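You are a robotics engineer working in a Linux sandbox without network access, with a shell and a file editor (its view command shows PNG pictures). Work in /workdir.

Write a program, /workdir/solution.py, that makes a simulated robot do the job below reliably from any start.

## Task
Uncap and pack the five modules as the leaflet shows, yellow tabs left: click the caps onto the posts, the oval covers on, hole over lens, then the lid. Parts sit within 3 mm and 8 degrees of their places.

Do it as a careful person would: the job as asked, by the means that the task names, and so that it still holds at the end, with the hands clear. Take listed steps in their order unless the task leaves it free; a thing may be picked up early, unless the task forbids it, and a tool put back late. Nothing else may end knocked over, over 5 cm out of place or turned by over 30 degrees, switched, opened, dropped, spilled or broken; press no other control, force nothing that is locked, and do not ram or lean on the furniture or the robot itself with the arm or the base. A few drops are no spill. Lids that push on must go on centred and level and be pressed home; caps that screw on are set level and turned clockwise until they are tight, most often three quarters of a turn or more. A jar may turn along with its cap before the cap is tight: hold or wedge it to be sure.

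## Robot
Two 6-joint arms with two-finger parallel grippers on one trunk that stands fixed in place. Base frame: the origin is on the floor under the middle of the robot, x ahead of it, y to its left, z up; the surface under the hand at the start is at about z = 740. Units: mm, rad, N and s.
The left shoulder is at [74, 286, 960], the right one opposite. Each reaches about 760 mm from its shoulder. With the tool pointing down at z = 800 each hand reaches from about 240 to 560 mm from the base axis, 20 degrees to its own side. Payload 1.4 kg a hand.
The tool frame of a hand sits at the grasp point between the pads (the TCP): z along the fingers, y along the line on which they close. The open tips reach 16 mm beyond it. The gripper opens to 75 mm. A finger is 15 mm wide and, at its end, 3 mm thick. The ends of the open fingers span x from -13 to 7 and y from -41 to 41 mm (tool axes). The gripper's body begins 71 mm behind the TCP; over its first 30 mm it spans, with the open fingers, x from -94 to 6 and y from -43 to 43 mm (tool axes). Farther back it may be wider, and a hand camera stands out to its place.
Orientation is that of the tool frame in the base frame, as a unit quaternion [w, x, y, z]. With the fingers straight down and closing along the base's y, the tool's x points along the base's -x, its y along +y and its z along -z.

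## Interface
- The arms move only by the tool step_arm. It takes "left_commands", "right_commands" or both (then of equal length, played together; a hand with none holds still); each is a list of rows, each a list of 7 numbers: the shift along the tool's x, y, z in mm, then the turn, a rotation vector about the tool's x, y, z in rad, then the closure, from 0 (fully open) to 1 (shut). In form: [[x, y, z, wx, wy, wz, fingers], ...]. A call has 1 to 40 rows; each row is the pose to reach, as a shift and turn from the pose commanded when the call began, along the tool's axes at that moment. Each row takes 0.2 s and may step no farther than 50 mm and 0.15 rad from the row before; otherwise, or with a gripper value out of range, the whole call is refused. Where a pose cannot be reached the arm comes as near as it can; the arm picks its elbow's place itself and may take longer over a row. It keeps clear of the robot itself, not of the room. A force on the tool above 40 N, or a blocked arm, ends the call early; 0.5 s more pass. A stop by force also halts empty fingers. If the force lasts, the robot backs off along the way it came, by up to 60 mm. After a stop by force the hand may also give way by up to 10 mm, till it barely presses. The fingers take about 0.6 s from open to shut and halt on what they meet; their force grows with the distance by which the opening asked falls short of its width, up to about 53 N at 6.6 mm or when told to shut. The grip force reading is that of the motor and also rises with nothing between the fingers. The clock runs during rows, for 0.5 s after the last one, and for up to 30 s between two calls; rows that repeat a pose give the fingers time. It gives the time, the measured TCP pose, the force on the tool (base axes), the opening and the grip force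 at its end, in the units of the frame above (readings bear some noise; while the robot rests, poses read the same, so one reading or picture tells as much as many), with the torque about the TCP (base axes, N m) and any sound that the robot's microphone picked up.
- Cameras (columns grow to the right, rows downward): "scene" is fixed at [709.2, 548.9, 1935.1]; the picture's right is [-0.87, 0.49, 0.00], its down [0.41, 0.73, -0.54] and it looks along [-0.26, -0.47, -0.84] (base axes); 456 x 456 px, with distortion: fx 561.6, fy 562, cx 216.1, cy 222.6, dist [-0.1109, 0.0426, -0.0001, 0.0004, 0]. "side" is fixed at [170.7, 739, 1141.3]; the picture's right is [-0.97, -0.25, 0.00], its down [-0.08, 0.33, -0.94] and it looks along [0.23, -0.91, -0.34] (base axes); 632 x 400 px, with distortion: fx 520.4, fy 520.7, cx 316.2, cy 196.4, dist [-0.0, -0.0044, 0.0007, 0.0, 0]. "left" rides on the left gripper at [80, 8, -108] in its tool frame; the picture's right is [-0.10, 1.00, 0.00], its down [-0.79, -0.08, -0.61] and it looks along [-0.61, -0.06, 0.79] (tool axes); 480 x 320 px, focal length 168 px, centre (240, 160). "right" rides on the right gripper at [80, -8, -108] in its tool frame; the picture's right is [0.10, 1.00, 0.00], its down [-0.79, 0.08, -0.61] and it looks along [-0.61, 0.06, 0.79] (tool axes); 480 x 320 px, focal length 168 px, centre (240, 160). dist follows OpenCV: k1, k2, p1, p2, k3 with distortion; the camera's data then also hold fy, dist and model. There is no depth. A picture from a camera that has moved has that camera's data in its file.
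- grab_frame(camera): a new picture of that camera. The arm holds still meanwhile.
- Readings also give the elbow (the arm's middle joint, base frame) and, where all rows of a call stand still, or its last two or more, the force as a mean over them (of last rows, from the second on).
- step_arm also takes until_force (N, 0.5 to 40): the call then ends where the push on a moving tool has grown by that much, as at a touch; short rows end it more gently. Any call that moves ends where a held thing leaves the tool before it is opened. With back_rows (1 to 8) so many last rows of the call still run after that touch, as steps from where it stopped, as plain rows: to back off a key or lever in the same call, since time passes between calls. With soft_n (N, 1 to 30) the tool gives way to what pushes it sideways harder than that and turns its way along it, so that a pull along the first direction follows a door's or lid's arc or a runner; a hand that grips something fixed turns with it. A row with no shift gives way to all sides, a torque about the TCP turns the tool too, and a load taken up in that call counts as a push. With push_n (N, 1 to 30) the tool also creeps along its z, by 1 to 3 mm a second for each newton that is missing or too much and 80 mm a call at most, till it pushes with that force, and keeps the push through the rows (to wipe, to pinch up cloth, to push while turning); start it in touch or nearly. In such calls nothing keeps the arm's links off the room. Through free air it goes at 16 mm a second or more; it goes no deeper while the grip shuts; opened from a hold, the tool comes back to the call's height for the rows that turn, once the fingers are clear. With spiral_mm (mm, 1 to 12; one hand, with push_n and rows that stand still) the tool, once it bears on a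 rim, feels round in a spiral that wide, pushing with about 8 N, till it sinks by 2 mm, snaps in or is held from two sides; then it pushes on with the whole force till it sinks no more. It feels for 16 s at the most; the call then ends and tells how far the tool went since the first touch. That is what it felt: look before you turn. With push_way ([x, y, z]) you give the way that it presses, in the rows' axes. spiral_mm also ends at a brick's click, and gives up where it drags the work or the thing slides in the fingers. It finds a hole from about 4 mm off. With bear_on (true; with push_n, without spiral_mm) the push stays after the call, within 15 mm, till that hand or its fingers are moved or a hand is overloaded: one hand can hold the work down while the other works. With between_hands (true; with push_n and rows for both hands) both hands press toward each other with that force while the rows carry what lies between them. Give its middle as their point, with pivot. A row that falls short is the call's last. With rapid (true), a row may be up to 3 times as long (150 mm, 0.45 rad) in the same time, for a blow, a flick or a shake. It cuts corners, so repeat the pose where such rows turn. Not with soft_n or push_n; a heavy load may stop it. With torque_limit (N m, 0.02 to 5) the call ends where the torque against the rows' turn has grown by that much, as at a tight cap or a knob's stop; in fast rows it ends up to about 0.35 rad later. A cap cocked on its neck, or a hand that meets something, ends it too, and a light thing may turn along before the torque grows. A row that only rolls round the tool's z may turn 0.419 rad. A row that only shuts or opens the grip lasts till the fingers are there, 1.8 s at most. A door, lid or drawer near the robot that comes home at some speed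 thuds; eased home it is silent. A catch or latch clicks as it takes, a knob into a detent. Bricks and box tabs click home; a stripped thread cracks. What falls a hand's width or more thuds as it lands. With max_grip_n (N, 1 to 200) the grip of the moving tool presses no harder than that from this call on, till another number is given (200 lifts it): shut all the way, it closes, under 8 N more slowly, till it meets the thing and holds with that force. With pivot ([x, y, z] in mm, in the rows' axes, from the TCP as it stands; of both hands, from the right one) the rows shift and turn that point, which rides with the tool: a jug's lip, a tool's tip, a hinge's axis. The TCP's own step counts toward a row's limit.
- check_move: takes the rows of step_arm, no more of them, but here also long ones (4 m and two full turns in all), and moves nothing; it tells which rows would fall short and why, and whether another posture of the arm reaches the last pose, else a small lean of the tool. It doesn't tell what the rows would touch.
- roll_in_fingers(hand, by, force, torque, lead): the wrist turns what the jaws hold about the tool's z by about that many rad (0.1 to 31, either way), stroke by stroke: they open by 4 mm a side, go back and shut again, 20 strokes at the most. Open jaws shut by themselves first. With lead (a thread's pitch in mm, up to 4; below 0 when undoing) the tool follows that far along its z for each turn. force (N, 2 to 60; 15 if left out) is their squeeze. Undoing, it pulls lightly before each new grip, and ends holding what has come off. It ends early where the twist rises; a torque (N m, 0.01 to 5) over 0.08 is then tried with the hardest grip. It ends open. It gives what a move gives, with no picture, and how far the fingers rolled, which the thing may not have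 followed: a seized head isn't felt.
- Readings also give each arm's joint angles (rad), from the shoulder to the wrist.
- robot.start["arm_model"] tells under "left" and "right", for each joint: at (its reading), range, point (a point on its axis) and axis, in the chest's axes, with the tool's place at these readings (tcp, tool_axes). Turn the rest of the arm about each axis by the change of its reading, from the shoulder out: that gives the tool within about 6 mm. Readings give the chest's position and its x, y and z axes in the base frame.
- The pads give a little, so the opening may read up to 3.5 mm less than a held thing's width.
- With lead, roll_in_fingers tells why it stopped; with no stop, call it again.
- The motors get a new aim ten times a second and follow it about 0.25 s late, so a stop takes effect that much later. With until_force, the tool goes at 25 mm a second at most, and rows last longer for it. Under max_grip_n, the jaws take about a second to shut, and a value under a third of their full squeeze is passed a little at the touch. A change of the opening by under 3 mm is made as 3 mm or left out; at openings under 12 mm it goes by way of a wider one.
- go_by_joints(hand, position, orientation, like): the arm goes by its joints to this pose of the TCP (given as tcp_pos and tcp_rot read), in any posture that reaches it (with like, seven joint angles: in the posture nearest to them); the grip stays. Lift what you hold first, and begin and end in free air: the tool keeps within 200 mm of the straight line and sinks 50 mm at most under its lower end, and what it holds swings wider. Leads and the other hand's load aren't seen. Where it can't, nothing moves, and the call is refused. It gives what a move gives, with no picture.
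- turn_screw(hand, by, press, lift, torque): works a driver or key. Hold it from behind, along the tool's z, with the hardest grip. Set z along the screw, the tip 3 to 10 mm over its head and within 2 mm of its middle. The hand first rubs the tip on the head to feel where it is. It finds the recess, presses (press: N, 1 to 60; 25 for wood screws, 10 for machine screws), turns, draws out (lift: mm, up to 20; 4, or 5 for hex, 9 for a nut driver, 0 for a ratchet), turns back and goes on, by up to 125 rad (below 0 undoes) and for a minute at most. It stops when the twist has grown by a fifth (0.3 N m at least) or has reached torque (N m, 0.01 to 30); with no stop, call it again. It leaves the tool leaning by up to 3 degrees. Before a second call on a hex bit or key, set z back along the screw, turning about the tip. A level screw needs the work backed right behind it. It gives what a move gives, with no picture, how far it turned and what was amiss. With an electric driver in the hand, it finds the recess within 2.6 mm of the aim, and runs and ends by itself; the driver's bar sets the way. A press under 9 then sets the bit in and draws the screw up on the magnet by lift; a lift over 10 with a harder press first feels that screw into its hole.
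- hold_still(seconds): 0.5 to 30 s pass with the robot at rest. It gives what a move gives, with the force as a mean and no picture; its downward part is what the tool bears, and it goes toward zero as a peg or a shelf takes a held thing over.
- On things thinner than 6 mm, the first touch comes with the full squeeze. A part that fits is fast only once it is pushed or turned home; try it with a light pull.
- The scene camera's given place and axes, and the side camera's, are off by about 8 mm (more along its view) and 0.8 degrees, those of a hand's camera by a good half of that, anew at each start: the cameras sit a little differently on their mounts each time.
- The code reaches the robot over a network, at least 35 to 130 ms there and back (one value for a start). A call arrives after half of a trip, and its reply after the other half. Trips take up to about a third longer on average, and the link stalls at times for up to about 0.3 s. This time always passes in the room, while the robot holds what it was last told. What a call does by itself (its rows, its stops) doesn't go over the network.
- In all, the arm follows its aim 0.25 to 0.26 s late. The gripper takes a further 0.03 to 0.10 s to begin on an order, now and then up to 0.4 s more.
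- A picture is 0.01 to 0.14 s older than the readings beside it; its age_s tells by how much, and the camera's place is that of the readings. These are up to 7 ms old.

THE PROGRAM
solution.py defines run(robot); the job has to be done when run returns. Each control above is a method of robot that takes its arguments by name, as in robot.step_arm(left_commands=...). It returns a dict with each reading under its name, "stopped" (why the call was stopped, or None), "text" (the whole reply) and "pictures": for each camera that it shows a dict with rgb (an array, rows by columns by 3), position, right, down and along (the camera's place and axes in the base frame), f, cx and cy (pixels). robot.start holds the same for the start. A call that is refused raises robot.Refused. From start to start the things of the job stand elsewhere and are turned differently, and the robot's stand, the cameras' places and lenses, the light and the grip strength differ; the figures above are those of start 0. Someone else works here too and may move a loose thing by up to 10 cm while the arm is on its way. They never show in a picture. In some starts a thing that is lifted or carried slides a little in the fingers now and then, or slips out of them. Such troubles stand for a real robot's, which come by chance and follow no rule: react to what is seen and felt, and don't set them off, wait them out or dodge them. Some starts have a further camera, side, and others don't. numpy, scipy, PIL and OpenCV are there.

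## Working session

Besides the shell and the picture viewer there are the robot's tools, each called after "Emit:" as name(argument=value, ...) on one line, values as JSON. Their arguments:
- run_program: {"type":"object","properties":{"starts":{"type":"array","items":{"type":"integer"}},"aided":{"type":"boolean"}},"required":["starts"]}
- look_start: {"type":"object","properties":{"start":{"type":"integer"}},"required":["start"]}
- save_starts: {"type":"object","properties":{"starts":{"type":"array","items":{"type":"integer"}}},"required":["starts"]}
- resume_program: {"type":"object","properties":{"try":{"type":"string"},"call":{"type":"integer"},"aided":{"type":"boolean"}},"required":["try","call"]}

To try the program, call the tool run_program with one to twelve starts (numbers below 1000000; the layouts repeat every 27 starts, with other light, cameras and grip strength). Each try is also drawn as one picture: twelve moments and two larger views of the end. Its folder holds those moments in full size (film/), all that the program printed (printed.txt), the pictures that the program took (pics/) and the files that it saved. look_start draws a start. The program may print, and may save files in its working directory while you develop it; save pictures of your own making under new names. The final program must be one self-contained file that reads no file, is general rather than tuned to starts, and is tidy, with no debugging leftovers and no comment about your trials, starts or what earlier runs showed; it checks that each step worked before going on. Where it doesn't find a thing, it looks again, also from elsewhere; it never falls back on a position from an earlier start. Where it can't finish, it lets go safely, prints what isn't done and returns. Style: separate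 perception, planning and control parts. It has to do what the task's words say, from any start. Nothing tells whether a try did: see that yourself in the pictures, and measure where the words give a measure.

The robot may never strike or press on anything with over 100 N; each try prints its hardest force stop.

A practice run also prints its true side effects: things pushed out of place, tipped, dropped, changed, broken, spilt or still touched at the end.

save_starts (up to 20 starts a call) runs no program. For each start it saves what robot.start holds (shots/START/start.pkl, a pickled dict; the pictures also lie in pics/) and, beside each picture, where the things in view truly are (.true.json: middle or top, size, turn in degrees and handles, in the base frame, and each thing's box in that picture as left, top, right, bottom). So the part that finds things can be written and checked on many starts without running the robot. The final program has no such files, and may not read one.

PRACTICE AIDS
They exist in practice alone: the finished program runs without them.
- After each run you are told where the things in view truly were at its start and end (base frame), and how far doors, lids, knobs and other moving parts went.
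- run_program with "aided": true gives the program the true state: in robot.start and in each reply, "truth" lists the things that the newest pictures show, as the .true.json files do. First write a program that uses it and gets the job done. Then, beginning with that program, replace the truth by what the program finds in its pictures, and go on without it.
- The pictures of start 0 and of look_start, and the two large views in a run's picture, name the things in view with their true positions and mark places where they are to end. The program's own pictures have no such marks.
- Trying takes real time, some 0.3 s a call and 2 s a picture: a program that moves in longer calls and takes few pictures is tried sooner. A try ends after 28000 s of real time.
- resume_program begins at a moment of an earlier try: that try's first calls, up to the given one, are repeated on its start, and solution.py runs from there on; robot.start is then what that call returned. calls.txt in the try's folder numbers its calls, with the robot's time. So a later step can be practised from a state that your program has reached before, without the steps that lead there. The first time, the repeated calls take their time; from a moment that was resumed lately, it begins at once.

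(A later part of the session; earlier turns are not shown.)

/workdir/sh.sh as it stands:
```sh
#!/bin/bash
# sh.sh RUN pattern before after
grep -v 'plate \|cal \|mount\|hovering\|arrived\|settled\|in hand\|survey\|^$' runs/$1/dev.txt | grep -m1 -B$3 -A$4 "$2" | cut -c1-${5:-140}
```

Emit:
run_program(starts=[838,844,845,847,848,849,850,851,857,858,861,862], aided=true)

```text
start 838: the program ran to its end; ended at 2089 s after 1148 calls; force stops 0; side effects: none; picture: runs/065_start838/film.png
truly, at the start (base frame, mm): blister strip middle [355.0, -409.0, 746.0], turned -92.0 degrees; sample module middle [396.0, 211.0, 758.0], turned -52.0 degrees; sample module middle [397.0, 106.0, 758.0], turned -147.0 degrees; sample module middle [337.0, 155.0, 758.0], turned 23.0 degrees; sample module middle [274.0, 204.0, 758.0], turned -107.0 degrees; sample module middle [275.0, 97.0, 758.0], turned 73.0 degrees; round transport cap middle [396.0, 211.0, 765.0], turned -52.0 degrees; oval face cover middle [470.0, -269.0, 745.0], turned 114.0 degrees; round transport cap middle [397.0, 106.0, 765.0], turned -147.0 degrees; oval face cover middle [449.0, -337.0, 753.0], turned 119.0 degrees; round transport cap middle [337.0, 155.0, 765.0], turned 23.0 degrees; oval face cover middle [496.0, -380.0, 753.0], turned 165.0 degrees; round transport cap middle [274.0, 204.0, 765.0], turned -107.0 degrees; oval face cover middle [430.0, -404.0, 753.0], turned -1.0 degrees; round transport cap middle [275.0, 97.0, 765.0], turned 73.0 degrees; oval face cover middle [692.0, -410.0, 745.0], turned 45.0 degrees
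truly, at the end (base frame, mm): blister strip middle [395.0, -120.0, 756.0], turned 90.0 degrees; sample module middle [394.0, -88.0, 761.0], turned -88.0 degrees; sample module middle [395.0, -54.0, 761.0], turned -91.0 degrees; sample module middle [394.0, -189.0, 761.0], turned -92.0 degrees; sample module middle [394.0, -121.0, 761.0], turned -90.0 degrees; sample module middle [394.0, -154.0, 761.0], turned -89.0 degrees; round transport cap middle [470.0, -210.0, 767.0], turned 158.0 degrees; oval face cover middle [395.0, -54.0, 768.0], turned -90.0 degrees; round transport cap middle [470.0, -165.0, 767.0], turned 89.0 degrees; oval face cover middle [394.0, -121.0, 768.0], turned -90.0 degrees; round transport cap middle [470.0, -30.0, 767.0], turned -121.0 degrees; oval face cover middle [394.0, -189.0, 768.0], turned -91.0 degrees; round transport cap middle [470.0, -75.0, 767.0], turned -16.0 degrees; oval face cover middle [394.0, -154.0, 768.0], turned -89.0 degrees; round transport cap middle [470.0, -120.0, 767.0], turned -96.0 degrees; oval face cover middle [395.0, -88.0, 768.0], turned -89.0 degrees
All five modules are packed.
calls 1148 cpu 183

start 844: the program ran to its end; ended at 1846 s after 1063 calls; force stops 1, the hardest at 40 N; side effects: none; picture: runs/065_start844/film.png
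truly, at the start (base frame, mm): blister strip middle [239.0, -186.0, 746.0], turned -68.0 degrees; sample module middle [361.0, 274.0, 758.0], turned -35.0 degrees; sample module middle [394.0, 175.0, 758.0], turned -130.0 degrees; sample module middle [321.0, 203.0, 758.0], turned 40.0 degrees; sample module middle [247.0, 231.0, 758.0], turned -90.0 degrees; sample module middle [280.0, 129.0, 758.0], turned 90.0 degrees; round transport cap middle [361.0, 274.0, 765.0], turned -35.0 degrees; oval face cover middle [412.0, -300.0, 753.0], turned 29.0 degrees; round transport cap middle [394.0, 175.0, 765.0], turned -130.0 degrees; oval face cover middle [564.0, -189.0, 745.0], turned 15.0 degrees; round transport cap middle [321.0, 203.0, 765.0], turned 40.0 degrees; oval face cover middle [547.0, -270.0, 745.0], turned -172.0 degrees; round transport cap middle [247.0, 231.0, 765.0], turned -90.0 degrees; oval face cover middle [459.0, -431.0, 753.0], turned -18.0 degrees; round transport cap middle [280.0, 129.0, 765.0], turned 90.0 degrees; oval face cover middle [551.0, -520.0, 745.0], turned 99.0 degrees
truly, at the end (base frame, mm): blister strip middle [344.0, -69.0, 756.0], turned 90.0 degrees; sample module middle [343.0, -104.0, 761.0], turned -91.0 degrees; sample module middle [344.0, -3.0, 761.0], turned -92.0 degrees; sample module middle [343.0, -138.0, 761.0], turned -93.0 degrees; sample module middle [343.0, -70.0, 761.0], turned -93.0 degrees; sample module middle [343.0, -37.0, 761.0], turned -92.0 degrees; round transport cap middle [420.0, -115.0, 767.0], turned 144.0 degrees; oval face cover middle [343.0, -37.0, 768.0], turned -91.0 degrees; round transport cap middle [420.0, -25.0, 767.0], turned -89.0 degrees; oval face cover middle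 [343.0, -104.0, 768.0], turned -90.0 degrees; round transport cap middle [420.0, -70.0, 767.0], turned -105.0 degrees; oval face cover middle [344.0, -3.0, 768.0], turned -89.0 degrees; round transport cap middle [420.0, -160.0, 767.0], turned 120.0 degrees; oval face cover middle [343.0, -138.0, 768.0], turned -90.0 degrees; round transport cap middle [420.0, 20.0, 767.0], turned -60.0 degrees; oval face cover middle [343.0, -70.0, 768.0], turned -91.0 degrees
All five modules are packed.
calls 1063 cpu 155

start 845: the program ran to its end; ended at 2029 s after 1139 calls; force stops 0; side effects: none; picture: runs/065_start845/film.png
truly, at the start (base frame, mm): blister strip middle [430.0, -126.0, 746.0], turned 87.0 degrees; sample module middle [545.0, 411.0, 758.0], turned -55.0 degrees; sample module middle [542.0, 306.0, 758.0], turned -150.0 degrees; sample module middle [483.0, 357.0, 758.0], turned 20.0 degrees; sample module middle [423.0, 409.0, 758.0], turned -110.0 degrees; sample module middle [420.0, 302.0, 758.0], turned 70.0 degrees; round transport cap middle [545.0, 411.0, 765.0], turned -55.0 degrees; oval face cover middle [704.0, -36.0, 745.0], turned 78.0 degrees; round transport cap middle [542.0, 306.0, 765.0], turned -150.0 degrees; oval face cover middle [548.0, -216.0, 753.0], turned -3.0 degrees; round transport cap middle [483.0, 357.0, 765.0], turned 20.0 degrees; oval face cover middle [668.0, -91.0, 745.0], turned 96.0 degrees; round transport cap middle [423.0, 409.0, 765.0], turned -110.0 degrees; oval face cover middle [580.0, -262.0, 753.0], turned 25.0 degrees; round transport cap middle [420.0, 302.0, 765.0], turned 70.0 degrees; oval face cover middle [595.0, -303.0, 753.0], turned -87.0 degrees
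truly, at the end (base frame, mm): blister strip middle [495.0, 80.0, 756.0], turned 90.0 degrees; sample module middle [496.0, 47.0, 761.0], turned -89.0 degrees; sample module middle [495.0, 13.0, 761.0], turned -89.0 degrees; sample module middle [494.0, 115.0, 761.0], turned -89.0 degrees; sample module middle [494.0, 82.0, 761.0], turned -90.0 degrees; sample module middle [494.0, 147.0, 761.0], turned -88.0 degrees; round transport cap middle [570.0, -10.0, 767.0], turned 150.0 degrees; oval face cover middle [495.0, 147.0, 768.0], turned -89.0 degrees; round transport cap middle [570.0, 35.0, 767.0], turned 74.0 degrees; oval face cover middle [495.0, 13.0, 768.0], turned -91.0 degrees; round transport cap middle [570.0, 125.0, 767.0], turned -117.0 degrees; oval face cover middle [494.0, 82.0, 768.0], turned -89.0 degrees; round transport cap middle [570.0, 170.0, 767.0], turned -22.0 degrees; oval face cover middle [495.0, 115.0, 768.0], turned -90.0 degrees; round transport cap middle [570.0, 80.0, 767.0], turned -60.0 degrees; oval face cover middle [496.0, 47.0, 768.0], turned -88.0 degrees
All five modules are packed.
calls 1139 cpu 131

start 847: the program ran to its end; ended at 2055 s after 1127 calls; force stops 0; side effects: none; picture: runs/065_start847/film.png
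truly, at the start (base frame, mm): blister strip middle [334.0, -212.0, 746.0], turned 1.0 degrees; sample module middle [520.0, 300.0, 758.0], turned -62.0 degrees; sample module middle [503.0, 196.0, 758.0], turned -157.0 degrees; sample module middle [452.0, 255.0, 758.0], turned 13.0 degrees; sample module middle [398.0, 314.0, 758.0], turned -117.0 degrees; sample module middle [381.0, 208.0, 758.0], turned 63.0 degrees; round transport cap middle [520.0, 300.0, 765.0], turned -62.0 degrees; oval face cover middle [723.0, -276.0, 745.0], turned 77.0 degrees; round transport cap middle [503.0, 196.0, 765.0], turned -157.0 degrees; oval face cover middle [515.0, -329.0, 753.0], turned -107.0 degrees; round transport cap middle [452.0, 255.0, 765.0], turned 13.0 degrees; oval face cover middle [554.0, -366.0, 753.0], turned 73.0 degrees; round transport cap middle [398.0, 314.0, 765.0], turned -117.0 degrees; oval face cover middle [444.0, -413.0, 745.0], turned -126.0 degrees; round transport cap middle [381.0, 208.0, 765.0], turned 63.0 degrees; oval face cover middle [528.0, -531.0, 745.0], turned -95.0 degrees
truly, at the end (base frame, mm): blister strip middle [445.0, -69.0, 756.0], turned 90.0 degrees; sample module middle [445.0, -2.0, 761.0], turned -90.0 degrees; sample module middle [444.0, -37.0, 761.0], turned -90.0 degrees; sample module middle [444.0, -137.0, 761.0], turned -92.0 degrees; sample module middle [444.0, -70.0, 761.0], turned -93.0 degrees; sample module middle [443.0, -104.0, 761.0], turned -90.0 degrees; round transport cap middle [520.0, -25.0, 767.0], turned -116.0 degrees; oval face cover middle [445.0, -2.0, 768.0], turned -90.0 degrees; round transport cap middle [520.0, 20.0, 767.0], turned 76.0 degrees; oval face cover middle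 [444.0, -137.0, 768.0], turned -91.0 degrees; round transport cap middle [520.0, -160.0, 767.0], turned -122.0 degrees; oval face cover middle [443.0, -104.0, 768.0], turned -90.0 degrees; round transport cap middle [520.0, -70.0, 767.0], turned 78.0 degrees; oval face cover middle [444.0, -37.0, 768.0], turned -90.0 degrees; round transport cap middle [520.0, -115.0, 767.0], turned -105.0 degrees; oval face cover middle [444.0, -70.0, 768.0], turned -90.0 degrees
All five modules are packed.
calls 1127 cpu 158

start 848: the program ran to its end; ended at 1929 s after 1144 calls; force stops 0; side effects: none; picture: runs/065_start848/film.png
truly, at the start (base frame, mm): blister strip middle [338.0, -218.0, 746.0], turned -91.0 degrees; sample module middle [507.0, 408.0, 758.0], turned -56.0 degrees; sample module middle [501.0, 303.0, 758.0], turned -151.0 degrees; sample module middle [444.0, 356.0, 758.0], turned 19.0 degrees; sample module middle [385.0, 409.0, 758.0], turned -111.0 degrees; sample module middle [379.0, 302.0, 758.0], turned 69.0 degrees; round transport cap middle [507.0, 408.0, 765.0], turned -56.0 degrees; oval face cover middle [555.0, -44.0, 745.0], turned 67.0 degrees; round transport cap middle [501.0, 303.0, 765.0], turned -151.0 degrees; oval face cover middle [427.0, -252.0, 753.0], turned -155.0 degrees; round transport cap middle [444.0, 356.0, 765.0], turned 19.0 degrees; oval face cover middle [468.0, -297.0, 753.0], turned 80.0 degrees; round transport cap middle [385.0, 409.0, 765.0], turned -111.0 degrees; oval face cover middle [574.0, -166.0, 745.0], turned 42.0 degrees; round transport cap middle [379.0, 302.0, 765.0], turned 69.0 degrees; oval face cover middle [437.0, -351.0, 753.0], turned 23.0 degrees
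truly, at the end (base frame, mm): blister strip middle [395.0, 31.0, 756.0], turned -90.0 degrees; sample module middle [394.0, -4.0, 761.0], turned -90.0 degrees; sample module middle [394.0, -38.0, 761.0], turned -92.0 degrees; sample module middle [394.0, 98.0, 761.0], turned -93.0 degrees; sample module middle [394.0, 32.0, 761.0], turned -91.0 degrees; sample module middle [395.0, 66.0, 761.0], turned -92.0 degrees; round transport cap middle [470.0, 120.0, 767.0], turned 166.0 degrees; oval face cover middle [394.0, 98.0, 768.0], turned -92.0 degrees; round transport cap middle [470.0, -60.0, 767.0], turned -106.0 degrees; oval face cover middle [395.0, -4.0, 768.0], turned -90.0 degrees; round transport cap middle [470.0, -15.0, 767.0], turned 75.0 degrees; oval face cover middle [395.0, 66.0, 768.0], turned -91.0 degrees; round transport cap middle [470.0, 30.0, 767.0], turned 133.0 degrees; oval face cover middle [394.0, 32.0, 768.0], turned -90.0 degrees; round transport cap middle [470.0, 75.0, 767.0], turned 96.0 degrees; oval face cover middle [394.0, -38.0, 768.0], turned -90.0 degrees
All five modules are packed.
calls 1144 cpu 135

start 849: the program ran to its end; ended at 1902 s after 1076 calls; force stops 0; side effects: none; picture: runs/065_start849/film.png
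truly, at the start (base frame, mm): blister strip middle [307.0, -263.0, 746.0], turned 77.0 degrees; sample module middle [432.0, 474.0, 758.0], turned -41.0 degrees; sample module middle [454.0, 372.0, 758.0], turned -136.0 degrees; sample module middle [385.0, 408.0, 758.0], turned 34.0 degrees; sample module middle [314.0, 443.0, 758.0], turned -96.0 degrees; sample module middle [337.0, 338.0, 758.0], turned 84.0 degrees; round transport cap middle [432.0, 474.0, 765.0], turned -41.0 degrees; oval face cover middle [479.0, -121.0, 753.0], turned -133.0 degrees; round transport cap middle [454.0, 372.0, 765.0], turned -136.0 degrees; oval face cover middle [453.0, -255.0, 753.0], turned 12.0 degrees; round transport cap middle [385.0, 408.0, 765.0], turned 34.0 degrees; oval face cover middle [514.0, -223.0, 753.0], turned -89.0 degrees; round transport cap middle [314.0, 443.0, 765.0], turned -96.0 degrees; oval face cover middle [414.0, -371.0, 745.0], turned 79.0 degrees; round transport cap middle [337.0, 338.0, 765.0], turned 84.0 degrees; oval face cover middle [505.0, -385.0, 745.0], turned 165.0 degrees
truly, at the end (base frame, mm): blister strip middle [395.0, 80.0, 756.0], turned 90.0 degrees; sample module middle [394.0, 13.0, 761.0], turned -93.0 degrees; sample module middle [394.0, 80.0, 761.0], turned -89.0 degrees; sample module middle [395.0, 46.0, 761.0], turned -88.0 degrees; sample module middle [394.0, 114.0, 761.0], turned -89.0 degrees; sample module middle [394.0, 148.0, 761.0], turned -92.0 degrees; round transport cap middle [470.0, -10.0, 767.0], turned 31.0 degrees; oval face cover middle [394.0, 13.0, 768.0], turned -90.0 degrees; round transport cap middle [470.0, 80.0, 767.0], turned -99.0 degrees; oval face cover middle [394.0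, 148.0, 768.0], turned -90.0 degrees; round transport cap middle [470.0, 35.0, 767.0], turned 102.0 degrees; oval face cover middle [394.0, 80.0, 768.0], turned -90.0 degrees; round transport cap middle [470.0, 125.0, 767.0], turned 179.0 degrees; oval face cover middle [394.0, 114.0, 768.0], turned -90.0 degrees; oval face cover middle [395.0, 46.0, 768.0], turned -89.0 degrees; blister lid middle [395.0, 80.0, 767.0], turned 90.0 degrees
All five modules are packed.
calls 1076 cpu 120

start 850: the program ran to its end; ended at 2492 s after 1542 calls; force stops 0; side effects: none; picture: runs/065_start850/film.png
truly, at the start (base frame, mm): blister strip middle [403.0, -258.0, 746.0], turned -91.0 degrees; sample module middle [522.0, 357.0, 758.0], turned -81.0 degrees; sample module middle [473.0, 264.0, 758.0], turned -176.0 degrees; sample module middle [443.0, 336.0, 758.0], turned -6.0 degrees; sample module middle [412.0, 409.0, 758.0], turned -136.0 degrees; sample module middle [362.0, 315.0, 758.0], turned 44.0 degrees; round transport cap middle [522.0, 357.0, 765.0], turned -81.0 degrees; oval face cover middle [615.0, -92.0, 745.0], turned -72.0 degrees; round transport cap middle [473.0, 264.0, 765.0], turned -176.0 degrees; oval face cover middle [474.0, -254.0, 753.0], turned 131.0 degrees; round transport cap middle [443.0, 336.0, 765.0], turned -6.0 degrees; oval face cover middle [639.0, -142.0, 745.0], turned 67.0 degrees; round transport cap middle [412.0, 409.0, 765.0], turned -136.0 degrees; oval face cover middle [483.0, -316.0, 753.0], turned -112.0 degrees; round transport cap middle [362.0, 315.0, 765.0], turned 44.0 degrees; oval face cover middle [698.0, -151.0, 745.0], turned 3.0 degrees
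truly, at the end (base frame, mm): blister strip middle [446.0, 30.0, 756.0], turned -90.0 degrees; sample module middle [444.0, 64.0, 761.0], turned -89.0 degrees; sample module middle [445.0, -38.0, 761.0], turned -91.0 degrees; sample module middle [447.0, 97.0, 761.0], turned -91.0 degrees; sample module middle [447.0, 30.0, 761.0], turned -94.0 degrees; sample module middle [445.0, -3.0, 761.0], turned -90.0 degrees; round transport cap middle [520.0, 75.0, 767.0], turned -52.0 degrees; oval face cover middle [447.0, 30.0, 768.0], turned -90.0 degrees; round transport cap middle [520.0, -15.0, 767.0], turned 133.0 degrees; oval face cover middle [447.0, 97.0, 768.0], turned -91.0 degrees; round transport cap middle [520.0, 120.0, 767.0], turned -120.0 degrees; oval face cover middle [445.0, 64.0, 768.0], turned -89.0 degrees; round transport cap middle [520.0, 30.0, 767.0], turned 89.0 degrees; oval face cover middle [445.0, -3.0, 768.0], turned -88.0 degrees; round transport cap middle [520.0, -60.0, 767.0], turned 163.0 degrees; oval face cover middle [445.0, -38.0, 768.0], turned -89.0 degrees
All five modules are packed.
calls 1542 cpu 158

start 851: the program ran to its end; ended at 1888 s after 1091 calls; force stops 0; side effects: none; picture: runs/065_start851/film.png
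truly, at the start (base frame, mm): blister strip middle [300.0, -312.0, 746.0], turned -93.0 degrees; sample module middle [406.0, 343.0, 758.0], turned -43.0 degrees; sample module middle [425.0, 239.0, 758.0], turned -138.0 degrees; sample module middle [357.0, 278.0, 758.0], turned 32.0 degrees; sample module middle [287.0, 316.0, 758.0], turned -98.0 degrees; sample module middle [306.0, 211.0, 758.0], turned 82.0 degrees; round transport cap middle [406.0, 343.0, 765.0], turned -43.0 degrees; oval face cover middle [591.0, -197.0, 745.0], turned 134.0 degrees; round transport cap middle [425.0, 239.0, 765.0], turned -138.0 degrees; oval face cover middle [403.0, -241.0, 753.0], turned -69.0 degrees; round transport cap middle [357.0, 278.0, 765.0], turned 32.0 degrees; oval face cover middle [464.0, -271.0, 753.0], turned 78.0 degrees; round transport cap middle [287.0, 316.0, 765.0], turned -98.0 degrees; oval face cover middle [332.0, -374.0, 745.0], turned -90.0 degrees; round transport cap middle [306.0, 211.0, 765.0], turned 82.0 degrees; oval face cover middle [571.0, -402.0, 745.0], turned 178.0 degrees
truly, at the end (base frame, mm): blister strip middle [345.0, -19.0, 756.0], turned -90.0 degrees; sample module middle [345.0, -20.0, 761.0], turned -92.0 degrees; sample module middle [345.0, 13.0, 761.0], turned -89.0 degrees; sample module middle [345.0, -87.0, 761.0], turned -89.0 degrees; sample module middle [345.0, -54.0, 761.0], turned -90.0 degrees; sample module middle [344.0, 48.0, 761.0], turned -87.0 degrees; round transport cap middle [420.0, -20.0, 767.0], turned -178.0 degrees; oval face cover middle [345.0, -54.0, 768.0], turned -88.0 degrees; round transport cap middle [420.0, -65.0, 767.0], turned -63.0 degrees; oval face cover middle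 [345.0, -87.0, 768.0], turned -90.0 degrees; round transport cap middle [420.0, 25.0, 767.0], turned -60.0 degrees; oval face cover middle [345.0, -20.0, 768.0], turned -92.0 degrees; round transport cap middle [420.0, 70.0, 767.0], turned -61.0 degrees; oval face cover middle [345.0, 13.0, 768.0], turned -89.0 degrees; round transport cap middle [420.0, -110.0, 767.0], turned -60.0 degrees; oval face cover middle [345.0, 48.0, 768.0], turned -89.0 degrees
All five modules are packed.
calls 1091 cpu 140

start 857: the program ran to its end; ended at 2046 s after 1248 calls; force stops 0; side effects: none; picture: runs/065_start857/film.png
truly, at the start (base frame, mm): blister strip middle [349.0, -251.0, 746.0], turned -89.0 degrees; sample module middle [491.0, 384.0, 758.0], turned -67.0 degrees; sample module middle [465.0, 282.0, 758.0], turned -162.0 degrees; sample module middle [419.0, 345.0, 758.0], turned 8.0 degrees; sample module middle [371.0, 408.0, 758.0], turned -122.0 degrees; sample module middle [345.0, 304.0, 758.0], turned 58.0 degrees; round transport cap middle [491.0, 384.0, 765.0], turned -67.0 degrees; oval face cover middle [601.0, -120.0, 745.0], turned 50.0 degrees; round transport cap middle [465.0, 282.0, 765.0], turned -162.0 degrees; oval face cover middle [528.0, -101.0, 745.0], turned 43.0 degrees; round transport cap middle [419.0, 345.0, 765.0], turned 8.0 degrees; oval face cover middle [477.0, -283.0, 753.0], turned -142.0 degrees; round transport cap middle [371.0, 408.0, 765.0], turned -122.0 degrees; oval face cover middle [420.0, -318.0, 753.0], turned 137.0 degrees; round transport cap middle [345.0, 304.0, 765.0], turned 58.0 degrees; oval face cover middle [710.0, -252.0, 745.0], turned -9.0 degrees
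truly, at the end (base frame, mm): blister strip middle [395.0, 30.0, 756.0], turned -90.0 degrees; sample module middle [395.0, 30.0, 761.0], turned -92.0 degrees; sample module middle [394.0, -38.0, 761.0], turned -92.0 degrees; sample module middle [394.0, 98.0, 761.0], turned -89.0 degrees; sample module middle [394.0, -3.0, 761.0], turned -92.0 degrees; sample module middle [394.0, 63.0, 761.0], turned -91.0 degrees; round transport cap middle [470.0, 75.0, 767.0], turned 125.0 degrees; oval face cover middle [394.0, 98.0, 768.0], turned -89.0 degrees; round transport cap middle [470.0, 30.0, 767.0], turned 64.0 degrees; oval face cover middle [394.0, 63.0, 768.0], turned -91.0 degrees; round transport cap middle [470.0, -15.0, 767.0], turned -132.0 degrees; oval face cover middle [394.0, -38.0, 768.0], turned -90.0 degrees; round transport cap middle [470.0, -60.0, 767.0], turned -141.0 degrees; oval face cover middle [395.0, 30.0, 768.0], turned -90.0 degrees; round transport cap middle [470.0, 120.0, 767.0], turned -48.0 degrees; oval face cover middle [394.0, -3.0, 768.0], turned -91.0 degrees
All five modules are packed.
calls 1248 cpu 143

start 858: the program ran to its end; ended at 2021 s after 1111 calls; force stops 0; side effects: none; picture: runs/065_start858/film.png
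truly, at the start (base frame, mm): blister strip middle [326.0, -66.0, 746.0], turned 84.0 degrees; sample module middle [404.0, 209.0, 758.0], turned -58.0 degrees; sample module middle [395.0, 104.0, 758.0], turned -153.0 degrees; sample module middle [340.0, 159.0, 758.0], turned 17.0 degrees; sample module middle [282.0, 213.0, 758.0], turned -113.0 degrees; sample module middle [273.0, 107.0, 758.0], turned 67.0 degrees; round transport cap middle [404.0, 209.0, 765.0], turned -58.0 degrees; oval face cover middle [426.0, -348.0, 753.0], turned -113.0 degrees; round transport cap middle [395.0, 104.0, 765.0], turned -153.0 degrees; oval face cover middle [417.0, -418.0, 753.0], turned 125.0 degrees; round transport cap middle [340.0, 159.0, 765.0], turned 17.0 degrees; oval face cover middle [626.0, -331.0, 745.0], turned 1.0 degrees; round transport cap middle [282.0, 213.0, 765.0], turned -113.0 degrees; oval face cover middle [483.0, -545.0, 745.0], turned -135.0 degrees; round transport cap middle [273.0, 107.0, 765.0], turned 67.0 degrees; oval face cover middle [471.0, -484.0, 753.0], turned -175.0 degrees
truly, at the end (base frame, mm): blister strip middle [395.0, -120.0, 756.0], turned 90.0 degrees; sample module middle [394.0, -87.0, 761.0], turned -92.0 degrees; sample module middle [394.0, -155.0, 761.0], turned -91.0 degrees; sample module middle [394.0, -121.0, 761.0], turned -90.0 degrees; sample module middle [394.0, -53.0, 761.0], turned -91.0 degrees; sample module middle [393.0, -188.0, 761.0], turned -89.0 degrees; round transport cap middle [470.0, -120.0, 767.0], turned -167.0 degrees; oval face cover middle [394.0, -155.0, 768.0], turned -90.0 degrees; round transport cap middle [470.0, -75.0, 767.0], turned -12.0 degrees; oval face cover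 middle [394.0, -53.0, 768.0], turned -88.0 degrees; round transport cap middle [470.0, -165.0, 767.0], turned -143.0 degrees; oval face cover middle [394.0, -87.0, 768.0], turned -91.0 degrees; round transport cap middle [470.0, -30.0, 767.0], turned 98.0 degrees; oval face cover middle [394.0, -188.0, 768.0], turned -90.0 degrees; round transport cap middle [470.0, -210.0, 767.0], turned -63.0 degrees; oval face cover middle [394.0, -121.0, 768.0], turned -90.0 degrees
All five modules are packed.
calls 1111 cpu 163

start 861: the program ran to its end; ended at 1992 s after 1093 calls; force stops 0; side effects: none; picture: runs/065_start861/film.png
truly, at the start (base frame, mm): blister strip middle [310.0, -299.0, 746.0], turned -86.0 degrees; sample module middle [412.0, 304.0, 758.0], turned -71.0 degrees; sample module middle [379.0, 205.0, 758.0], turned -166.0 degrees; sample module middle [338.0, 271.0, 758.0], turned 4.0 degrees; sample module middle [295.0, 338.0, 758.0], turned -126.0 degrees; sample module middle [261.0, 236.0, 758.0], turned 54.0 degrees; round transport cap middle [412.0, 304.0, 765.0], turned -71.0 degrees; oval face cover middle [406.0, -262.0, 753.0], turned 169.0 degrees; round transport cap middle [379.0, 205.0, 765.0], turned -166.0 degrees; oval face cover middle [461.0, -327.0, 753.0], turned 99.0 degrees; round transport cap middle [338.0, 271.0, 765.0], turned 4.0 degrees; oval face cover middle [616.0, -304.0, 745.0], turned 54.0 degrees; round transport cap middle [295.0, 338.0, 765.0], turned -126.0 degrees; oval face cover middle [477.0, -455.0, 745.0], turned 40.0 degrees; round transport cap middle [261.0, 236.0, 765.0], turned 54.0 degrees; oval face cover middle [475.0, -400.0, 753.0], turned 17.0 degrees
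truly, at the end (base frame, mm): blister strip middle [346.0, -20.0, 756.0], turned -90.0 degrees; sample module middle [344.0, -88.0, 761.0], turned -94.0 degrees; sample module middle [344.0, -54.0, 761.0], turned -92.0 degrees; sample module middle [346.0, -20.0, 761.0], turned -92.0 degrees; sample module middle [344.0, 47.0, 761.0], turned -91.0 degrees; sample module middle [345.0, 13.0, 761.0], turned -89.0 degrees; round transport cap middle [420.0, 25.0, 767.0], turned -158.0 degrees; oval face cover middle [344.0, -88.0, 768.0], turned -93.0 degrees; round transport cap middle [420.0, -20.0, 767.0], turned 55.0 degrees; oval face cover middle [344.0, 47.0, 768.0], turned -90.0 degrees; round transport cap middle [420.0, -110.0, 767.0], turned -173.0 degrees; oval face cover middle [346.0, -20.0, 768.0], turned -90.0 degrees; round transport cap middle [420.0, 70.0, 767.0], turned 153.0 degrees; oval face cover middle [344.0, -54.0, 768.0], turned -93.0 degrees; round transport cap middle [420.0, -65.0, 767.0], turned -150.0 degrees; oval face cover middle [346.0, 13.0, 768.0], turned -89.0 degrees
All five modules are packed.
calls 1093 cpu 146

start 862: the program ran to its end; ended at 2024 s after 1163 calls; force stops 0; side effects: none; picture: runs/065_start862/film.png
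truly, at the start (base frame, mm): blister strip middle [358.0, -377.0, 746.0], turned 93.0 degrees; sample module middle [441.0, 274.0, 758.0], turned -49.0 degrees; sample module middle [449.0, 169.0, 758.0], turned -144.0 degrees; sample module middle [385.0, 215.0, 758.0], turned 26.0 degrees; sample module middle [320.0, 260.0, 758.0], turned -104.0 degrees; sample module middle [328.0, 153.0, 758.0], turned 76.0 degrees; round transport cap middle [441.0, 274.0, 765.0], turned -49.0 degrees; oval face cover middle [461.0, -321.0, 753.0], turned -65.0 degrees; round transport cap middle [449.0, 169.0, 765.0], turned -144.0 degrees; oval face cover middle [584.0, -323.0, 745.0], turned 23.0 degrees; round transport cap middle [385.0, 215.0, 765.0], turned 26.0 degrees; oval face cover middle [715.0, -389.0, 745.0], turned -169.0 degrees; round transport cap middle [320.0, 260.0, 765.0], turned -104.0 degrees; oval face cover middle [487.0, -451.0, 753.0], turned 152.0 degrees; round transport cap middle [328.0, 153.0, 765.0], turned 76.0 degrees; oval face cover middle [676.0, -457.0, 745.0], turned -16.0 degrees
truly, at the end (base frame, mm): blister strip middle [395.0, -120.0, 756.0], turned -90.0 degrees; sample module middle [394.0, -154.0, 761.0], turned -89.0 degrees; sample module middle [393.0, -53.0, 761.0], turned -88.0 degrees; sample module middle [394.0, -120.0, 761.0], turned -89.0 degrees; sample module middle [393.0, -86.0, 761.0], turned -90.0 degrees; sample module middle [394.0, -188.0, 761.0], turned -90.0 degrees; round transport cap middle [470.0, -210.0, 767.0], turned -74.0 degrees; oval face cover middle [394.0, -188.0, 768.0], turned -90.0 degrees; round transport cap middle [470.0, -30.0, 767.0], turned -63.0 degrees; oval face cover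 middle [394.0, -86.0, 768.0], turned -90.0 degrees; round transport cap middle [470.0, -75.0, 767.0], turned 166.0 degrees; oval face cover middle [393.0, -53.0, 768.0], turned -90.0 degrees; round transport cap middle [470.0, -165.0, 767.0], turned -155.0 degrees; oval face cover middle [394.0, -154.0, 768.0], turned -91.0 degrees; round transport cap middle [470.0, -120.0, 767.0], turned 61.0 degrees; oval face cover middle [394.0, -120.0, 768.0], turned -90.0 degrees
All five modules are packed.
calls 1163 cpu 151
```

```bash
cd /workdir; for d in runs/065_*; do echo "== $d"; grep "TROUBLE\|CRASH" $d/dev.txt | cut -c1-160; done; grep -n "stopped in\|force" runs/065_start844/dev.txt | head -3 | cut -c1-250;  ./sh.sh 065_start844 "40 N" 14 6 | head -40 | cut -c1-200; ./sh.sh 060_start815 "40 N" 10 3 | head -16 | cut -c1-200
```

```text
== runs/065_start838
TROUBLE the right hand did not get through: stopped in row 8 (right hand): the held thing left the tool; the commanded pose is now the measured one
TROUBLE the module slipped out of the fingers
TROUBLE what seemed a cover is a overturned cover
TROUBLE what seemed a overturned cover is a cover
TROUBLE the cover has shifted in the fingers
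TROUBLE what seemed a overturned cover is a cover
TROUBLE what seemed a cover is a overturned cover
TROUBLE what seemed a overturned cover is a cover
TROUBLE what seemed a cover is a overturned cover
== runs/065_start844
TROUBLE the module is not where it was
== runs/065_start845
== runs/065_start847
== runs/065_start848
== runs/065_start849
== runs/065_start850
TROUBLE the cover finds no way into its seat
TROUBLE the cover finds no way into its seat
== runs/065_start851
== runs/065_start857
== runs/065_start858
== runs/065_start861
== runs/065_start862
795:   # 1021 step_arm stopped in row 4 (right hand): the force on the tool passed its limit at 40 N (the readings are from after the stop); the commanded pose is now the measured one ['stops so far: 1, the hardest at 40 N', 'stopped in row 4 (right 
    closed 17.0 expected 17.3
    999 held cover [ 561.  -189.5  760.7] yaw 16 err [ 0.1  1.5 -1.2] yaw -0.4 front 3.69
  deliver cover 1 cost 2.0 True
    1002 held cover [ 284.2 -104.8  750.9] yaw -90 err [1.2 1.2 0. ] yaw -0.2 front 3.69
    foot [ 0.6   0.03 -0.96] tips 0.4 [-3.2 -5.6 10.1]
    1007 inspect True 751.0 module [ 345.4 -103.1  751. ] yaw -91 err [ 0.4  0.9 -0. ] yaw -1.3 front 1.00
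    1009 held cover [ 345.5 -103.3  787.8] yaw -91 err [ 1.3  0.7 -0.1] yaw -1.1 front 3.69
    1011 held cover [348.8 -99.9 778.1] yaw -91 err [ 1.5  1.1 -0.8] yaw -1.2 front 3.69
    1015 held cover [ 347.6 -101.7  777.2] yaw -92 err [ 1.4  1.3 -0.7] yaw -0.7 front 3.69
checkpoint 1015 cpu 150
    1017 held cover [ 343.1 -103.8  767.9] yaw -92 err [ 1.   1.3 -1. ] yaw -0.8 front 3.69
    DIP cover [0. 0.] calls 9 [  0.4  -1.6  -3.3 -10.   -0.5  -0.5] -1.1 true [ 1  0 12] yaw -91 -91 tilt 12 3 mod [ 342 -105  762]
    push 8 [4.4 0.9 5.8] [ 343.98 -103.67  778.01] 17.0
    push 14 [ 2.8  1.6 11.3] [ 343.9  -103.75  777.51] 17.0
   # 1021 step_arm stopped in row 4 (right hand): the force on the tool passed its limit at 40 N (the readings are from after the stop); the
   # 1022 go_by_joints None ['stops so far: 1, the hardest at 40 N']
   # 1023 go_by_joints None ['stops so far: 1, the hardest at 40 N']
    push 19 [-0.4 -0.8  1.4] [ 344.12 -103.62  778.02] 17.0
   # 1024 step_arm None ['stops so far: 1, the hardest at 40 N']
    1025 held cover [ 345.1 -103.1  761.7] yaw -90 err [ 2.   0.9 -1.1] yaw -1.3 front 3.69
    DOWN cover [-0.2  0.8 -1.2  0.9  0.3  0.1] -1.0 0
    964 sight cover [ 612.6 -282.2  739.9] yaw 162 err [ 2.6 -1.2  0.1] yaw -0.4 front 2.69
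   # 965 step_arm None ['stops so far: 1']
    966 sight cover [ 613.5 -282.3  739.9] yaw 162 err [ 3.5 -1.3  0. ] yaw -0.0 front 3.51
   # 967 step_arm None ['stops so far: 1']
   # 968 step_arm None ['stops so far: 1']
   # 969 step_arm None ['stops so far: 1']
   # 970 step_arm None ['stops so far: 1']
   # 971 step_arm None ['stops so far: 1']
   # 972 step_arm None ['stops so far: 1']
   # 973 step_arm None ['stops so far: 1']
   # 974 step_arm stopped in row 2 (right hand): the force on the tool passed its limit at 40 N (the readings are from after the stop); the 
   # 975 go_by_joints None ['stops so far: 2, the hardest at 40 N']
   # 976 go_by_joints None ['stops so far: 2, the hardest at 40 N']
   # 977 step_arm None ['stops so far: 2, the hardest at 40 N']
```

```bash
cd /workdir; grep -n "overturned" runs/065_start838/dev.txt | head -3; awk 'NR>=590 && NR<=760' runs/065_start838/dev.txt | grep -v "plate\|checkpoint" | cut -c1-150 | grep -n "" | sed -n 1,10p; grep -n "PATIENCE =" src/*.py; grep "TROUBLE\|plan .*cover\|recognise .*cover\|meeting" runs/065_start838/dev.txt | cut -c1-150
```

```text
713:    903 recognise overturned cover [ 469.5 -269.3  740. ] yaw -66 err [-0.5 -0.3  0.1] yaw -0.1 
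715:TROUBLE what seemed a cover is a overturned cover
785:  plan overturned cover right cost 3.1 final False lean 15 askew 0 open 20.1 None
1:    push 8 [3.  0.5 6.1] [ 394.04 -188.76  783.32] 16.8
2:    push 14 [ 3.8  1.3 10.5] [ 393.21 -188.68  781.72] 16.8
3:   # 791 step_arm None ['heard: snap']
4:    push 19 [ 3.3  0.7 13.6] [ 393.75 -188.68  780.26] 16.8
5:    in hand False 0.95 [-0.02 -0.01  0.02] [ 0.25 -0.01  0.03]
6:    793 held cover [ 395.4 -188.5  761.1] yaw -90 err [ 2.3 -0.5 -0.7] yaw 0.8 front 3.61
7:    DOWN cover [ 0.1  0.7 -1.9  1.1 -0.   0. ] -1.7 1
8:    in hand False 0.92 [-0.    0.01 -0.  ] [ 0.16 -0.01 -0.03]
9:    795 held cover [ 394.9 -188.7  764.1] yaw -90 err [ 1.8 -0.7  0.3] yaw 0.8 front 3.61
10:    centred [0.3 0.3 1.2 1.4 0.  0. ]
src/h_job.py:16:    PATIENCE = 10       # the mishaps that are put up with in one step of the leaflet
  meeting [380.   0. 870.] [-0.17  0.96  0.22]
  meeting [380.   0. 870.] [-0.17  0.96  0.22]
TROUBLE the right hand did not get through: stopped in row 8 (right hand): the held thing left the tool; the commanded pose is now the measured one
TROUBLE the module slipped out of the fingers
  meeting [380.   0. 870.] [-0.17  0.96  0.22]
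  meeting [380.   0. 870.] [-0.17  0.96  0.22]
  meeting [340.   0. 870.] [-0.17  0.96  0.22]
  plan cover right cost 0.2 final True lean 0 askew 0 open 29.1 [ 394.66 -188.41  762.99]
    763 recognise cover [ 495.5 -380.4  749.3] yaw 166 err [-0.5 -0.4  1.4] yaw 1.0 front 1.89
  plan cover right cost 0.4 final False lean 0 askew 0 open 29.1 [ 315. -160.  740.]
    799 recognise cover [ 448.3 -338.   748.8] yaw 119 err [-0.7 -1.   1. ] yaw 0.4 front 2.34
    821 recognise cover [ 310.5 -162.2  742.3] yaw -142 err [-0.5 -0.2  2.5] yaw -1.0 front 5.89
  plan cover right cost 0.3 final True lean 0 askew 0 open 29.1 [ 394.91 -121.21  762.99]
    825 recognise cover [ 310.9 -162.7  741.9] yaw -139 err [-0.1 -0.7  2.1] yaw 1.5 front 7.31
  plan cover right cost 3.4 final True lean 0 askew 0 open 24.1 [ 394.78 -154.81  762.99]
    867 recognise cover [ 429.3 -405.8  750.1] yaw -1 err [-0.7 -1.8  2.2] yaw -0.3 front 2.17
  plan cover right cost 5.0 final True lean 15 askew 0 open 24.1 [395.04 -87.61 762.99]
    903 recognise overturned cover [ 469.5 -269.3  740. ] yaw -66 err [-0.5 -0.3  0.1] yaw -0.1 
TROUBLE what seemed a cover is a overturned cover
  plan cover right cost 6.9 final False lean 38 askew 45 open 34.8 [ 315. -140.  740.]
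    906 recognise cover [ 695.1 -412.   739.2] yaw 45 err [ 3.1 -2.  -0.7] yaw 0.1 front 1.55
    932 recognise cover [ 309.1 -179.2  743. ] yaw 8 err [-0.8  0.8  3.2] yaw 0.2 front 4.31
  plan cover right cost 0.4 final True lean 0 askew 0 open 29.1 [395.04 -87.61 762.99]
    935 recognise cover [ 309.9 -180.2  742.3] yaw 9 err [-0.1 -0.2  2.5] yaw 0.9 front 5.68
  plan overturned cover right cost 3.1 final False lean 15 askew 0 open 20.1 None
    973 recognise overturned cover [ 469.5 -269.5  740.2] yaw 114 err [-0.5 -0.5  0.4] yaw -0.3 
  plan overturned cover right cost 3.3 final False lean 8 askew 45 open 34.8 None
    975 recognise cover [ 470.2 -268.3  739.6] yaw 113 err [ 0.2  0.7 -0.2] yaw -0.6 front 0.22
TROUBLE what seemed a overturned cover is a cover
  plan cover right cost 3.4 final False lean 8 askew 45 open 34.8 [315. -60. 740.]
    977 recognise cover [ 470.4 -268.7  739.8] yaw 113 err [ 0.4  0.3 -0.1] yaw -0.9 front 0.45
TROUBLE the cover has shifted in the fingers
    999 recognise overturned cover [ 349.3 -365.1  741.3] yaw -18 err [ 0.3 -2.1  1.4] yaw -1.2 
  plan overturned cover right cost 0.0 final False lean 0 askew 0 open 29.1 None
    1003 recognise cover [ 349.3 -362.5  741.5] yaw 163 err [0.3 0.5 1.7] yaw -179.7 front 0.54
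TROUBLE what seemed a overturned cover is a cover
  plan cover right cost 0.6 final True lean 8 askew 0 open 29.1 [395.17 -54.01 762.99]
    1007 recognise overturned cover [ 348.7 -365.   740.7] yaw -15 err [-0.3 -2.   0.8] yaw 1.9 
TROUBLE what seemed a cover is a overturned cover
  plan overturned cover right cost 0.0 final False lean 0 askew 0 open 29.1 None
    1011 recognise cover [ 350.1 -362.4  741.8] yaw 164 err [1.1 0.6 2. ] yaw -179.2 front 0.53
TROUBLE what seemed a overturned cover is a cover
  plan cover right cost 0.6 final True lean 8 askew 0 open 29.1 [395.17 -54.01 762.99]
    1015 recognise overturned cover [ 349.2 -365.1  740.7] yaw 164 err [ 0.2 -2.1  0.9] yaw 0.6 
TROUBLE what seemed a cover is a overturned cover
  plan overturned cover right cost 0.0 final False lean 0 askew 0 open 29.1 None
    1017 recognise overturned cover [ 350.  -364.6  740.9] yaw 164 err [ 1.  -1.6  1. ] yaw 0.9 
  meeting [380.   0. 870.] [ 0.17  0.97 -0.17]
    1057 recognise cover [316.8 -38.7 742.2] yaw 40 err [ 0.8 -0.7  2.3] yaw -0.8 front 1.32
  plan cover right cost 0.6 final True lean 8 askew 0 open 29.1 [395.17 -54.01 762.99]
    1064 recognise cover [315.9 -38.5 741.7] yaw 41 err [-0.1 -0.5  1.9] yaw 0.3 front 2.80
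```

```bash
cd /workdir; grep -n "def recognise" -A48 src/g_skills.py; grep -n "def look_over" -A26 src/g_skills.py; grep -n "def identify" -A40 src/d_scene.py
```

```text
121:    def recognise(self, arm, thing):
122-        """The same for a first close look: the thing may lie otherwise, or be something else, than it seemed."""
123-        shot = self.look(arm).masked(self.scene.clutter(thing), 1)
124-        thing.doubt()
125-        if len(thing.kinds) > 1 or thing.kind.upright is COVER:
126-            found = self.scene.identify([shot], thing.pose, thing.kinds, 12)
127-            if found is None:
128-                return False
129-            agree = np.sign(found.pose[:3, 0] @ thing.pose[:3, 0])
130-            front = found.front + agree * thing.front * (found.kind is thing.kind)
131-            thing.kind, thing.kinds, thing.pose, thing.front = found.kind, (found.kind,), found.pose, front
132-        if not thing.refine(shot, 12, span(24 * DEG, 8 * DEG) if thing.kind.period else [0]):
133-            return False
134-        thing.find_front(shot)
135-        show(self, 'recognise', thing)  # DEV
136-        return True
137-
138-    def look_over(self, arm, thing, grip):
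139-        """Recognise the thing from beside its grasp; from other sides too, since a glare may hide its outline."""
140-        for tool in self.planner.side_views(arm, thing.level @ grip):
141-            self.travel(arm, tool)
142-            if self.sight(arm, thing, 6) if self.scene.pocketed(thing) else self.recognise(arm, thing):
143-                return
144-        raise Lost(thing, "is not where it was")
145-
146-    def look_into_pocket(self, thing):
147-        """Recognise a thing in a pocket from above, and the blister with it: the room beside it has to be known well."""
148-        arm, blister = self.nearest_arm(thing.place), self.scene.blister_under(thing.place)
149-        self.stand_by(self.planner.other(arm))
150-        arm.closure = 0.0
151-        shots = [self.look(arm) for turn in (40, -40, 0) if self.view(arm, thing.place, 180, turn * DEG, 12 * DEG)][::-1]
152-        if shots and blister.seat is None:
153-            blister.doubt()
154-            blister.refine(shots[0], 6)
155-        found = self.scene.identify(shots, thing.pose, thing.kinds, 12)
156-        if found is None:
157-            raise Lost(thing, "is not where it was")
158-        thing.kind, thing.pose, thing.front = found.kind, found.pose, found.front
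159-        thing.doubt([1, 1, 0.5, 0.005, 0.005, 0.02])
160-        show(self, 'under it', blister); show(self, 'in pocket', thing)  # DEV
161-
162-    def inspect(self, arm, thing):
163-        """Look at a thing in its seat from aslant, if need be with the other hand too; true if it shows as it should."""
164-        target, expected, other, eyes = thing.place + 10 * UP, thing.pose, self.planner.other(arm), []
165-        for looker, turn, lean in ((arm, 0, 28), (arm, 25, 18), (other, 0, 28), (arm, -25, 18)):
166-            self.stand_by(self.planner.other(looker))
167-            turn = self.planner.square_on(looker, target) + turn * DEG
168-            if self.view(looker, target, 230 if thing.kind.long else 150, turn, lean * DEG, tried=eyes):
169-                thing.pose, shot = expected, self.look(looker)
138:    def look_over(self, arm, thing, grip):
139-        """Recognise the thing from beside its grasp; from other sides too, since a glare may hide its outline."""
140-        for tool in self.planner.side_views(arm, thing.level @ grip):
141-            self.travel(arm, tool)
142-            if self.sight(arm, thing, 6) if self.scene.pocketed(thing) else self.recognise(arm, thing):
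143-                return
144-        raise Lost(thing, "is not where it was")
145-
146-    def look_into_pocket(self, thing):
147-        """Recognise a thing in a pocket from above, and the blister with it: the room beside it has to be known well."""
148-        arm, blister = self.nearest_arm(thing.place), self.scene.blister_under(thing.place)
149-        self.stand_by(self.planner.other(arm))
150-        arm.closure = 0.0
151-        shots = [self.look(arm) for turn in (40, -40, 0) if self.view(arm, thing.place, 180, turn * DEG, 12 * DEG)][::-1]
152-        if shots and blister.seat is None:
153-            blister.doubt()
154-            blister.refine(shots[0], 6)
155-        found = self.scene.identify(shots, thing.pose, thing.kinds, 12)
156-        if found is None:
157-            raise Lost(thing, "is not where it was")
158-        thing.kind, thing.pose, thing.front = found.kind, found.pose, found.front
159-        thing.doubt([1, 1, 0.5, 0.005, 0.005, 0.02])
160-        show(self, 'under it', blister); show(self, 'in pocket', thing)  # DEV
161-
162-    def inspect(self, arm, thing):
163-        """Look at a thing in its seat from aslant, if need be with the other hand too; true if it shows as it should."""
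164-        target, expected, other, eyes = thing.place + 10 * UP, thing.pose, self.planner.other(arm), []
349:    def identify(self, shots, frame, kinds, reach=9.0):
350-        """The small thing of one of these kinds that shows best near the frame, or None."""
351-        outlines = dict.fromkeys(kind if kind in TOPPLED else kind.upright for kind in kinds if shots)
352-        perches = [0, BLISTER.height - POCKET_FLOOR] if self.blister_under(frame[:3, 3]) else [0]
353-        if COVER in outlines and len(perches) > 1:
354-            face = find_face(shots, flat_pose(*frame[:2, 3], self.floor_at(frame[:3, 3])), reach)
355-            if face is not None and self.pocket_walls(face[:3, 3]).distance(apply(face, COVER_BODY.corners)).min() > -4.5:
356-                return Thing(COVER, face, score=0.5)
357-        found = [self.find_as(kind, shots, frame, reach, perch) for kind, perch in itertools.product(outlines, perches)]
358-        for thing in filter(None, found):   # half a capped module looks much like a bare one, or like a cap
359-            thing.score *= 0.7 if thing.kind.upright in (CAP, MODULE) and CAPPED in kinds else 1
360-            thing.kinds = kinds
361-        return max(filter(None, found), key=lambda thing: thing.score, default=None)
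362-
363-    def find_as(self, kind, shots, frame, reach, perch):
364-        """A thing with the outline of this kind near the frame, this high above the floor, or None."""
365-        shape, toppled = kind.shape.parts[0] if kind in TWO_FACED else kind.shape, kind in TOPPLED
366-        period, step = (kind.period, 12 * DEG) if toppled else (np.pi * bool(kind.period), 20 * DEG)
367-        turns = np.arange(0, period + 1e-3, step)
368-        frame = flat_pose(*frame[:2, 3], self.floor_at(frame[:3, 3]) + perch, yaw_of(frame))
369-        if toppled:
370-            frame = search_near(shots[:1], shape, frame, reach, turns, 1.5, blur=0.8)[1]
371-            reach, turns = 4.5, span(step, step)
372-        starts = [search_near([shot], shape, frame, reach, turns, 1.5, blur=0.8)[1] for shot in shots]
373-        starts = [flat_pose(*start[:2, 3], self.floor_at(start[:3, 3]) + perch, yaw_of(start)) for start in starts]
374-        scores, fits = zip(*[match(shot, shape, start, toppled) for shot, start in zip(shots, starts)])
375-        best, score = int(np.argmax(scores)), np.mean(scores) * (0.9 if toppled else 1) * (0.8 if perch else 1)
376-        if score < 0.12 or fits[best].share < (0.6 if toppled else 0.72):
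377-            return None
378-        if kind in TWO_FACED:
379-            marks = [contrast(shot, kind.shape.parts[1], np.array([fit.pose, fit.pose @ HALF_TURN]), 0.6, 1.0)
380-                     for shot, fit in zip(shots, fits)]
381-            kind = TWO_FACED[kind][0] if np.max(marks) < TWO_FACED[kind][1] else kind
382-        thing = Thing(kind, fits[best].pose, score=score)
383-        thing.find_front(shots[best])
384-        return thing
```

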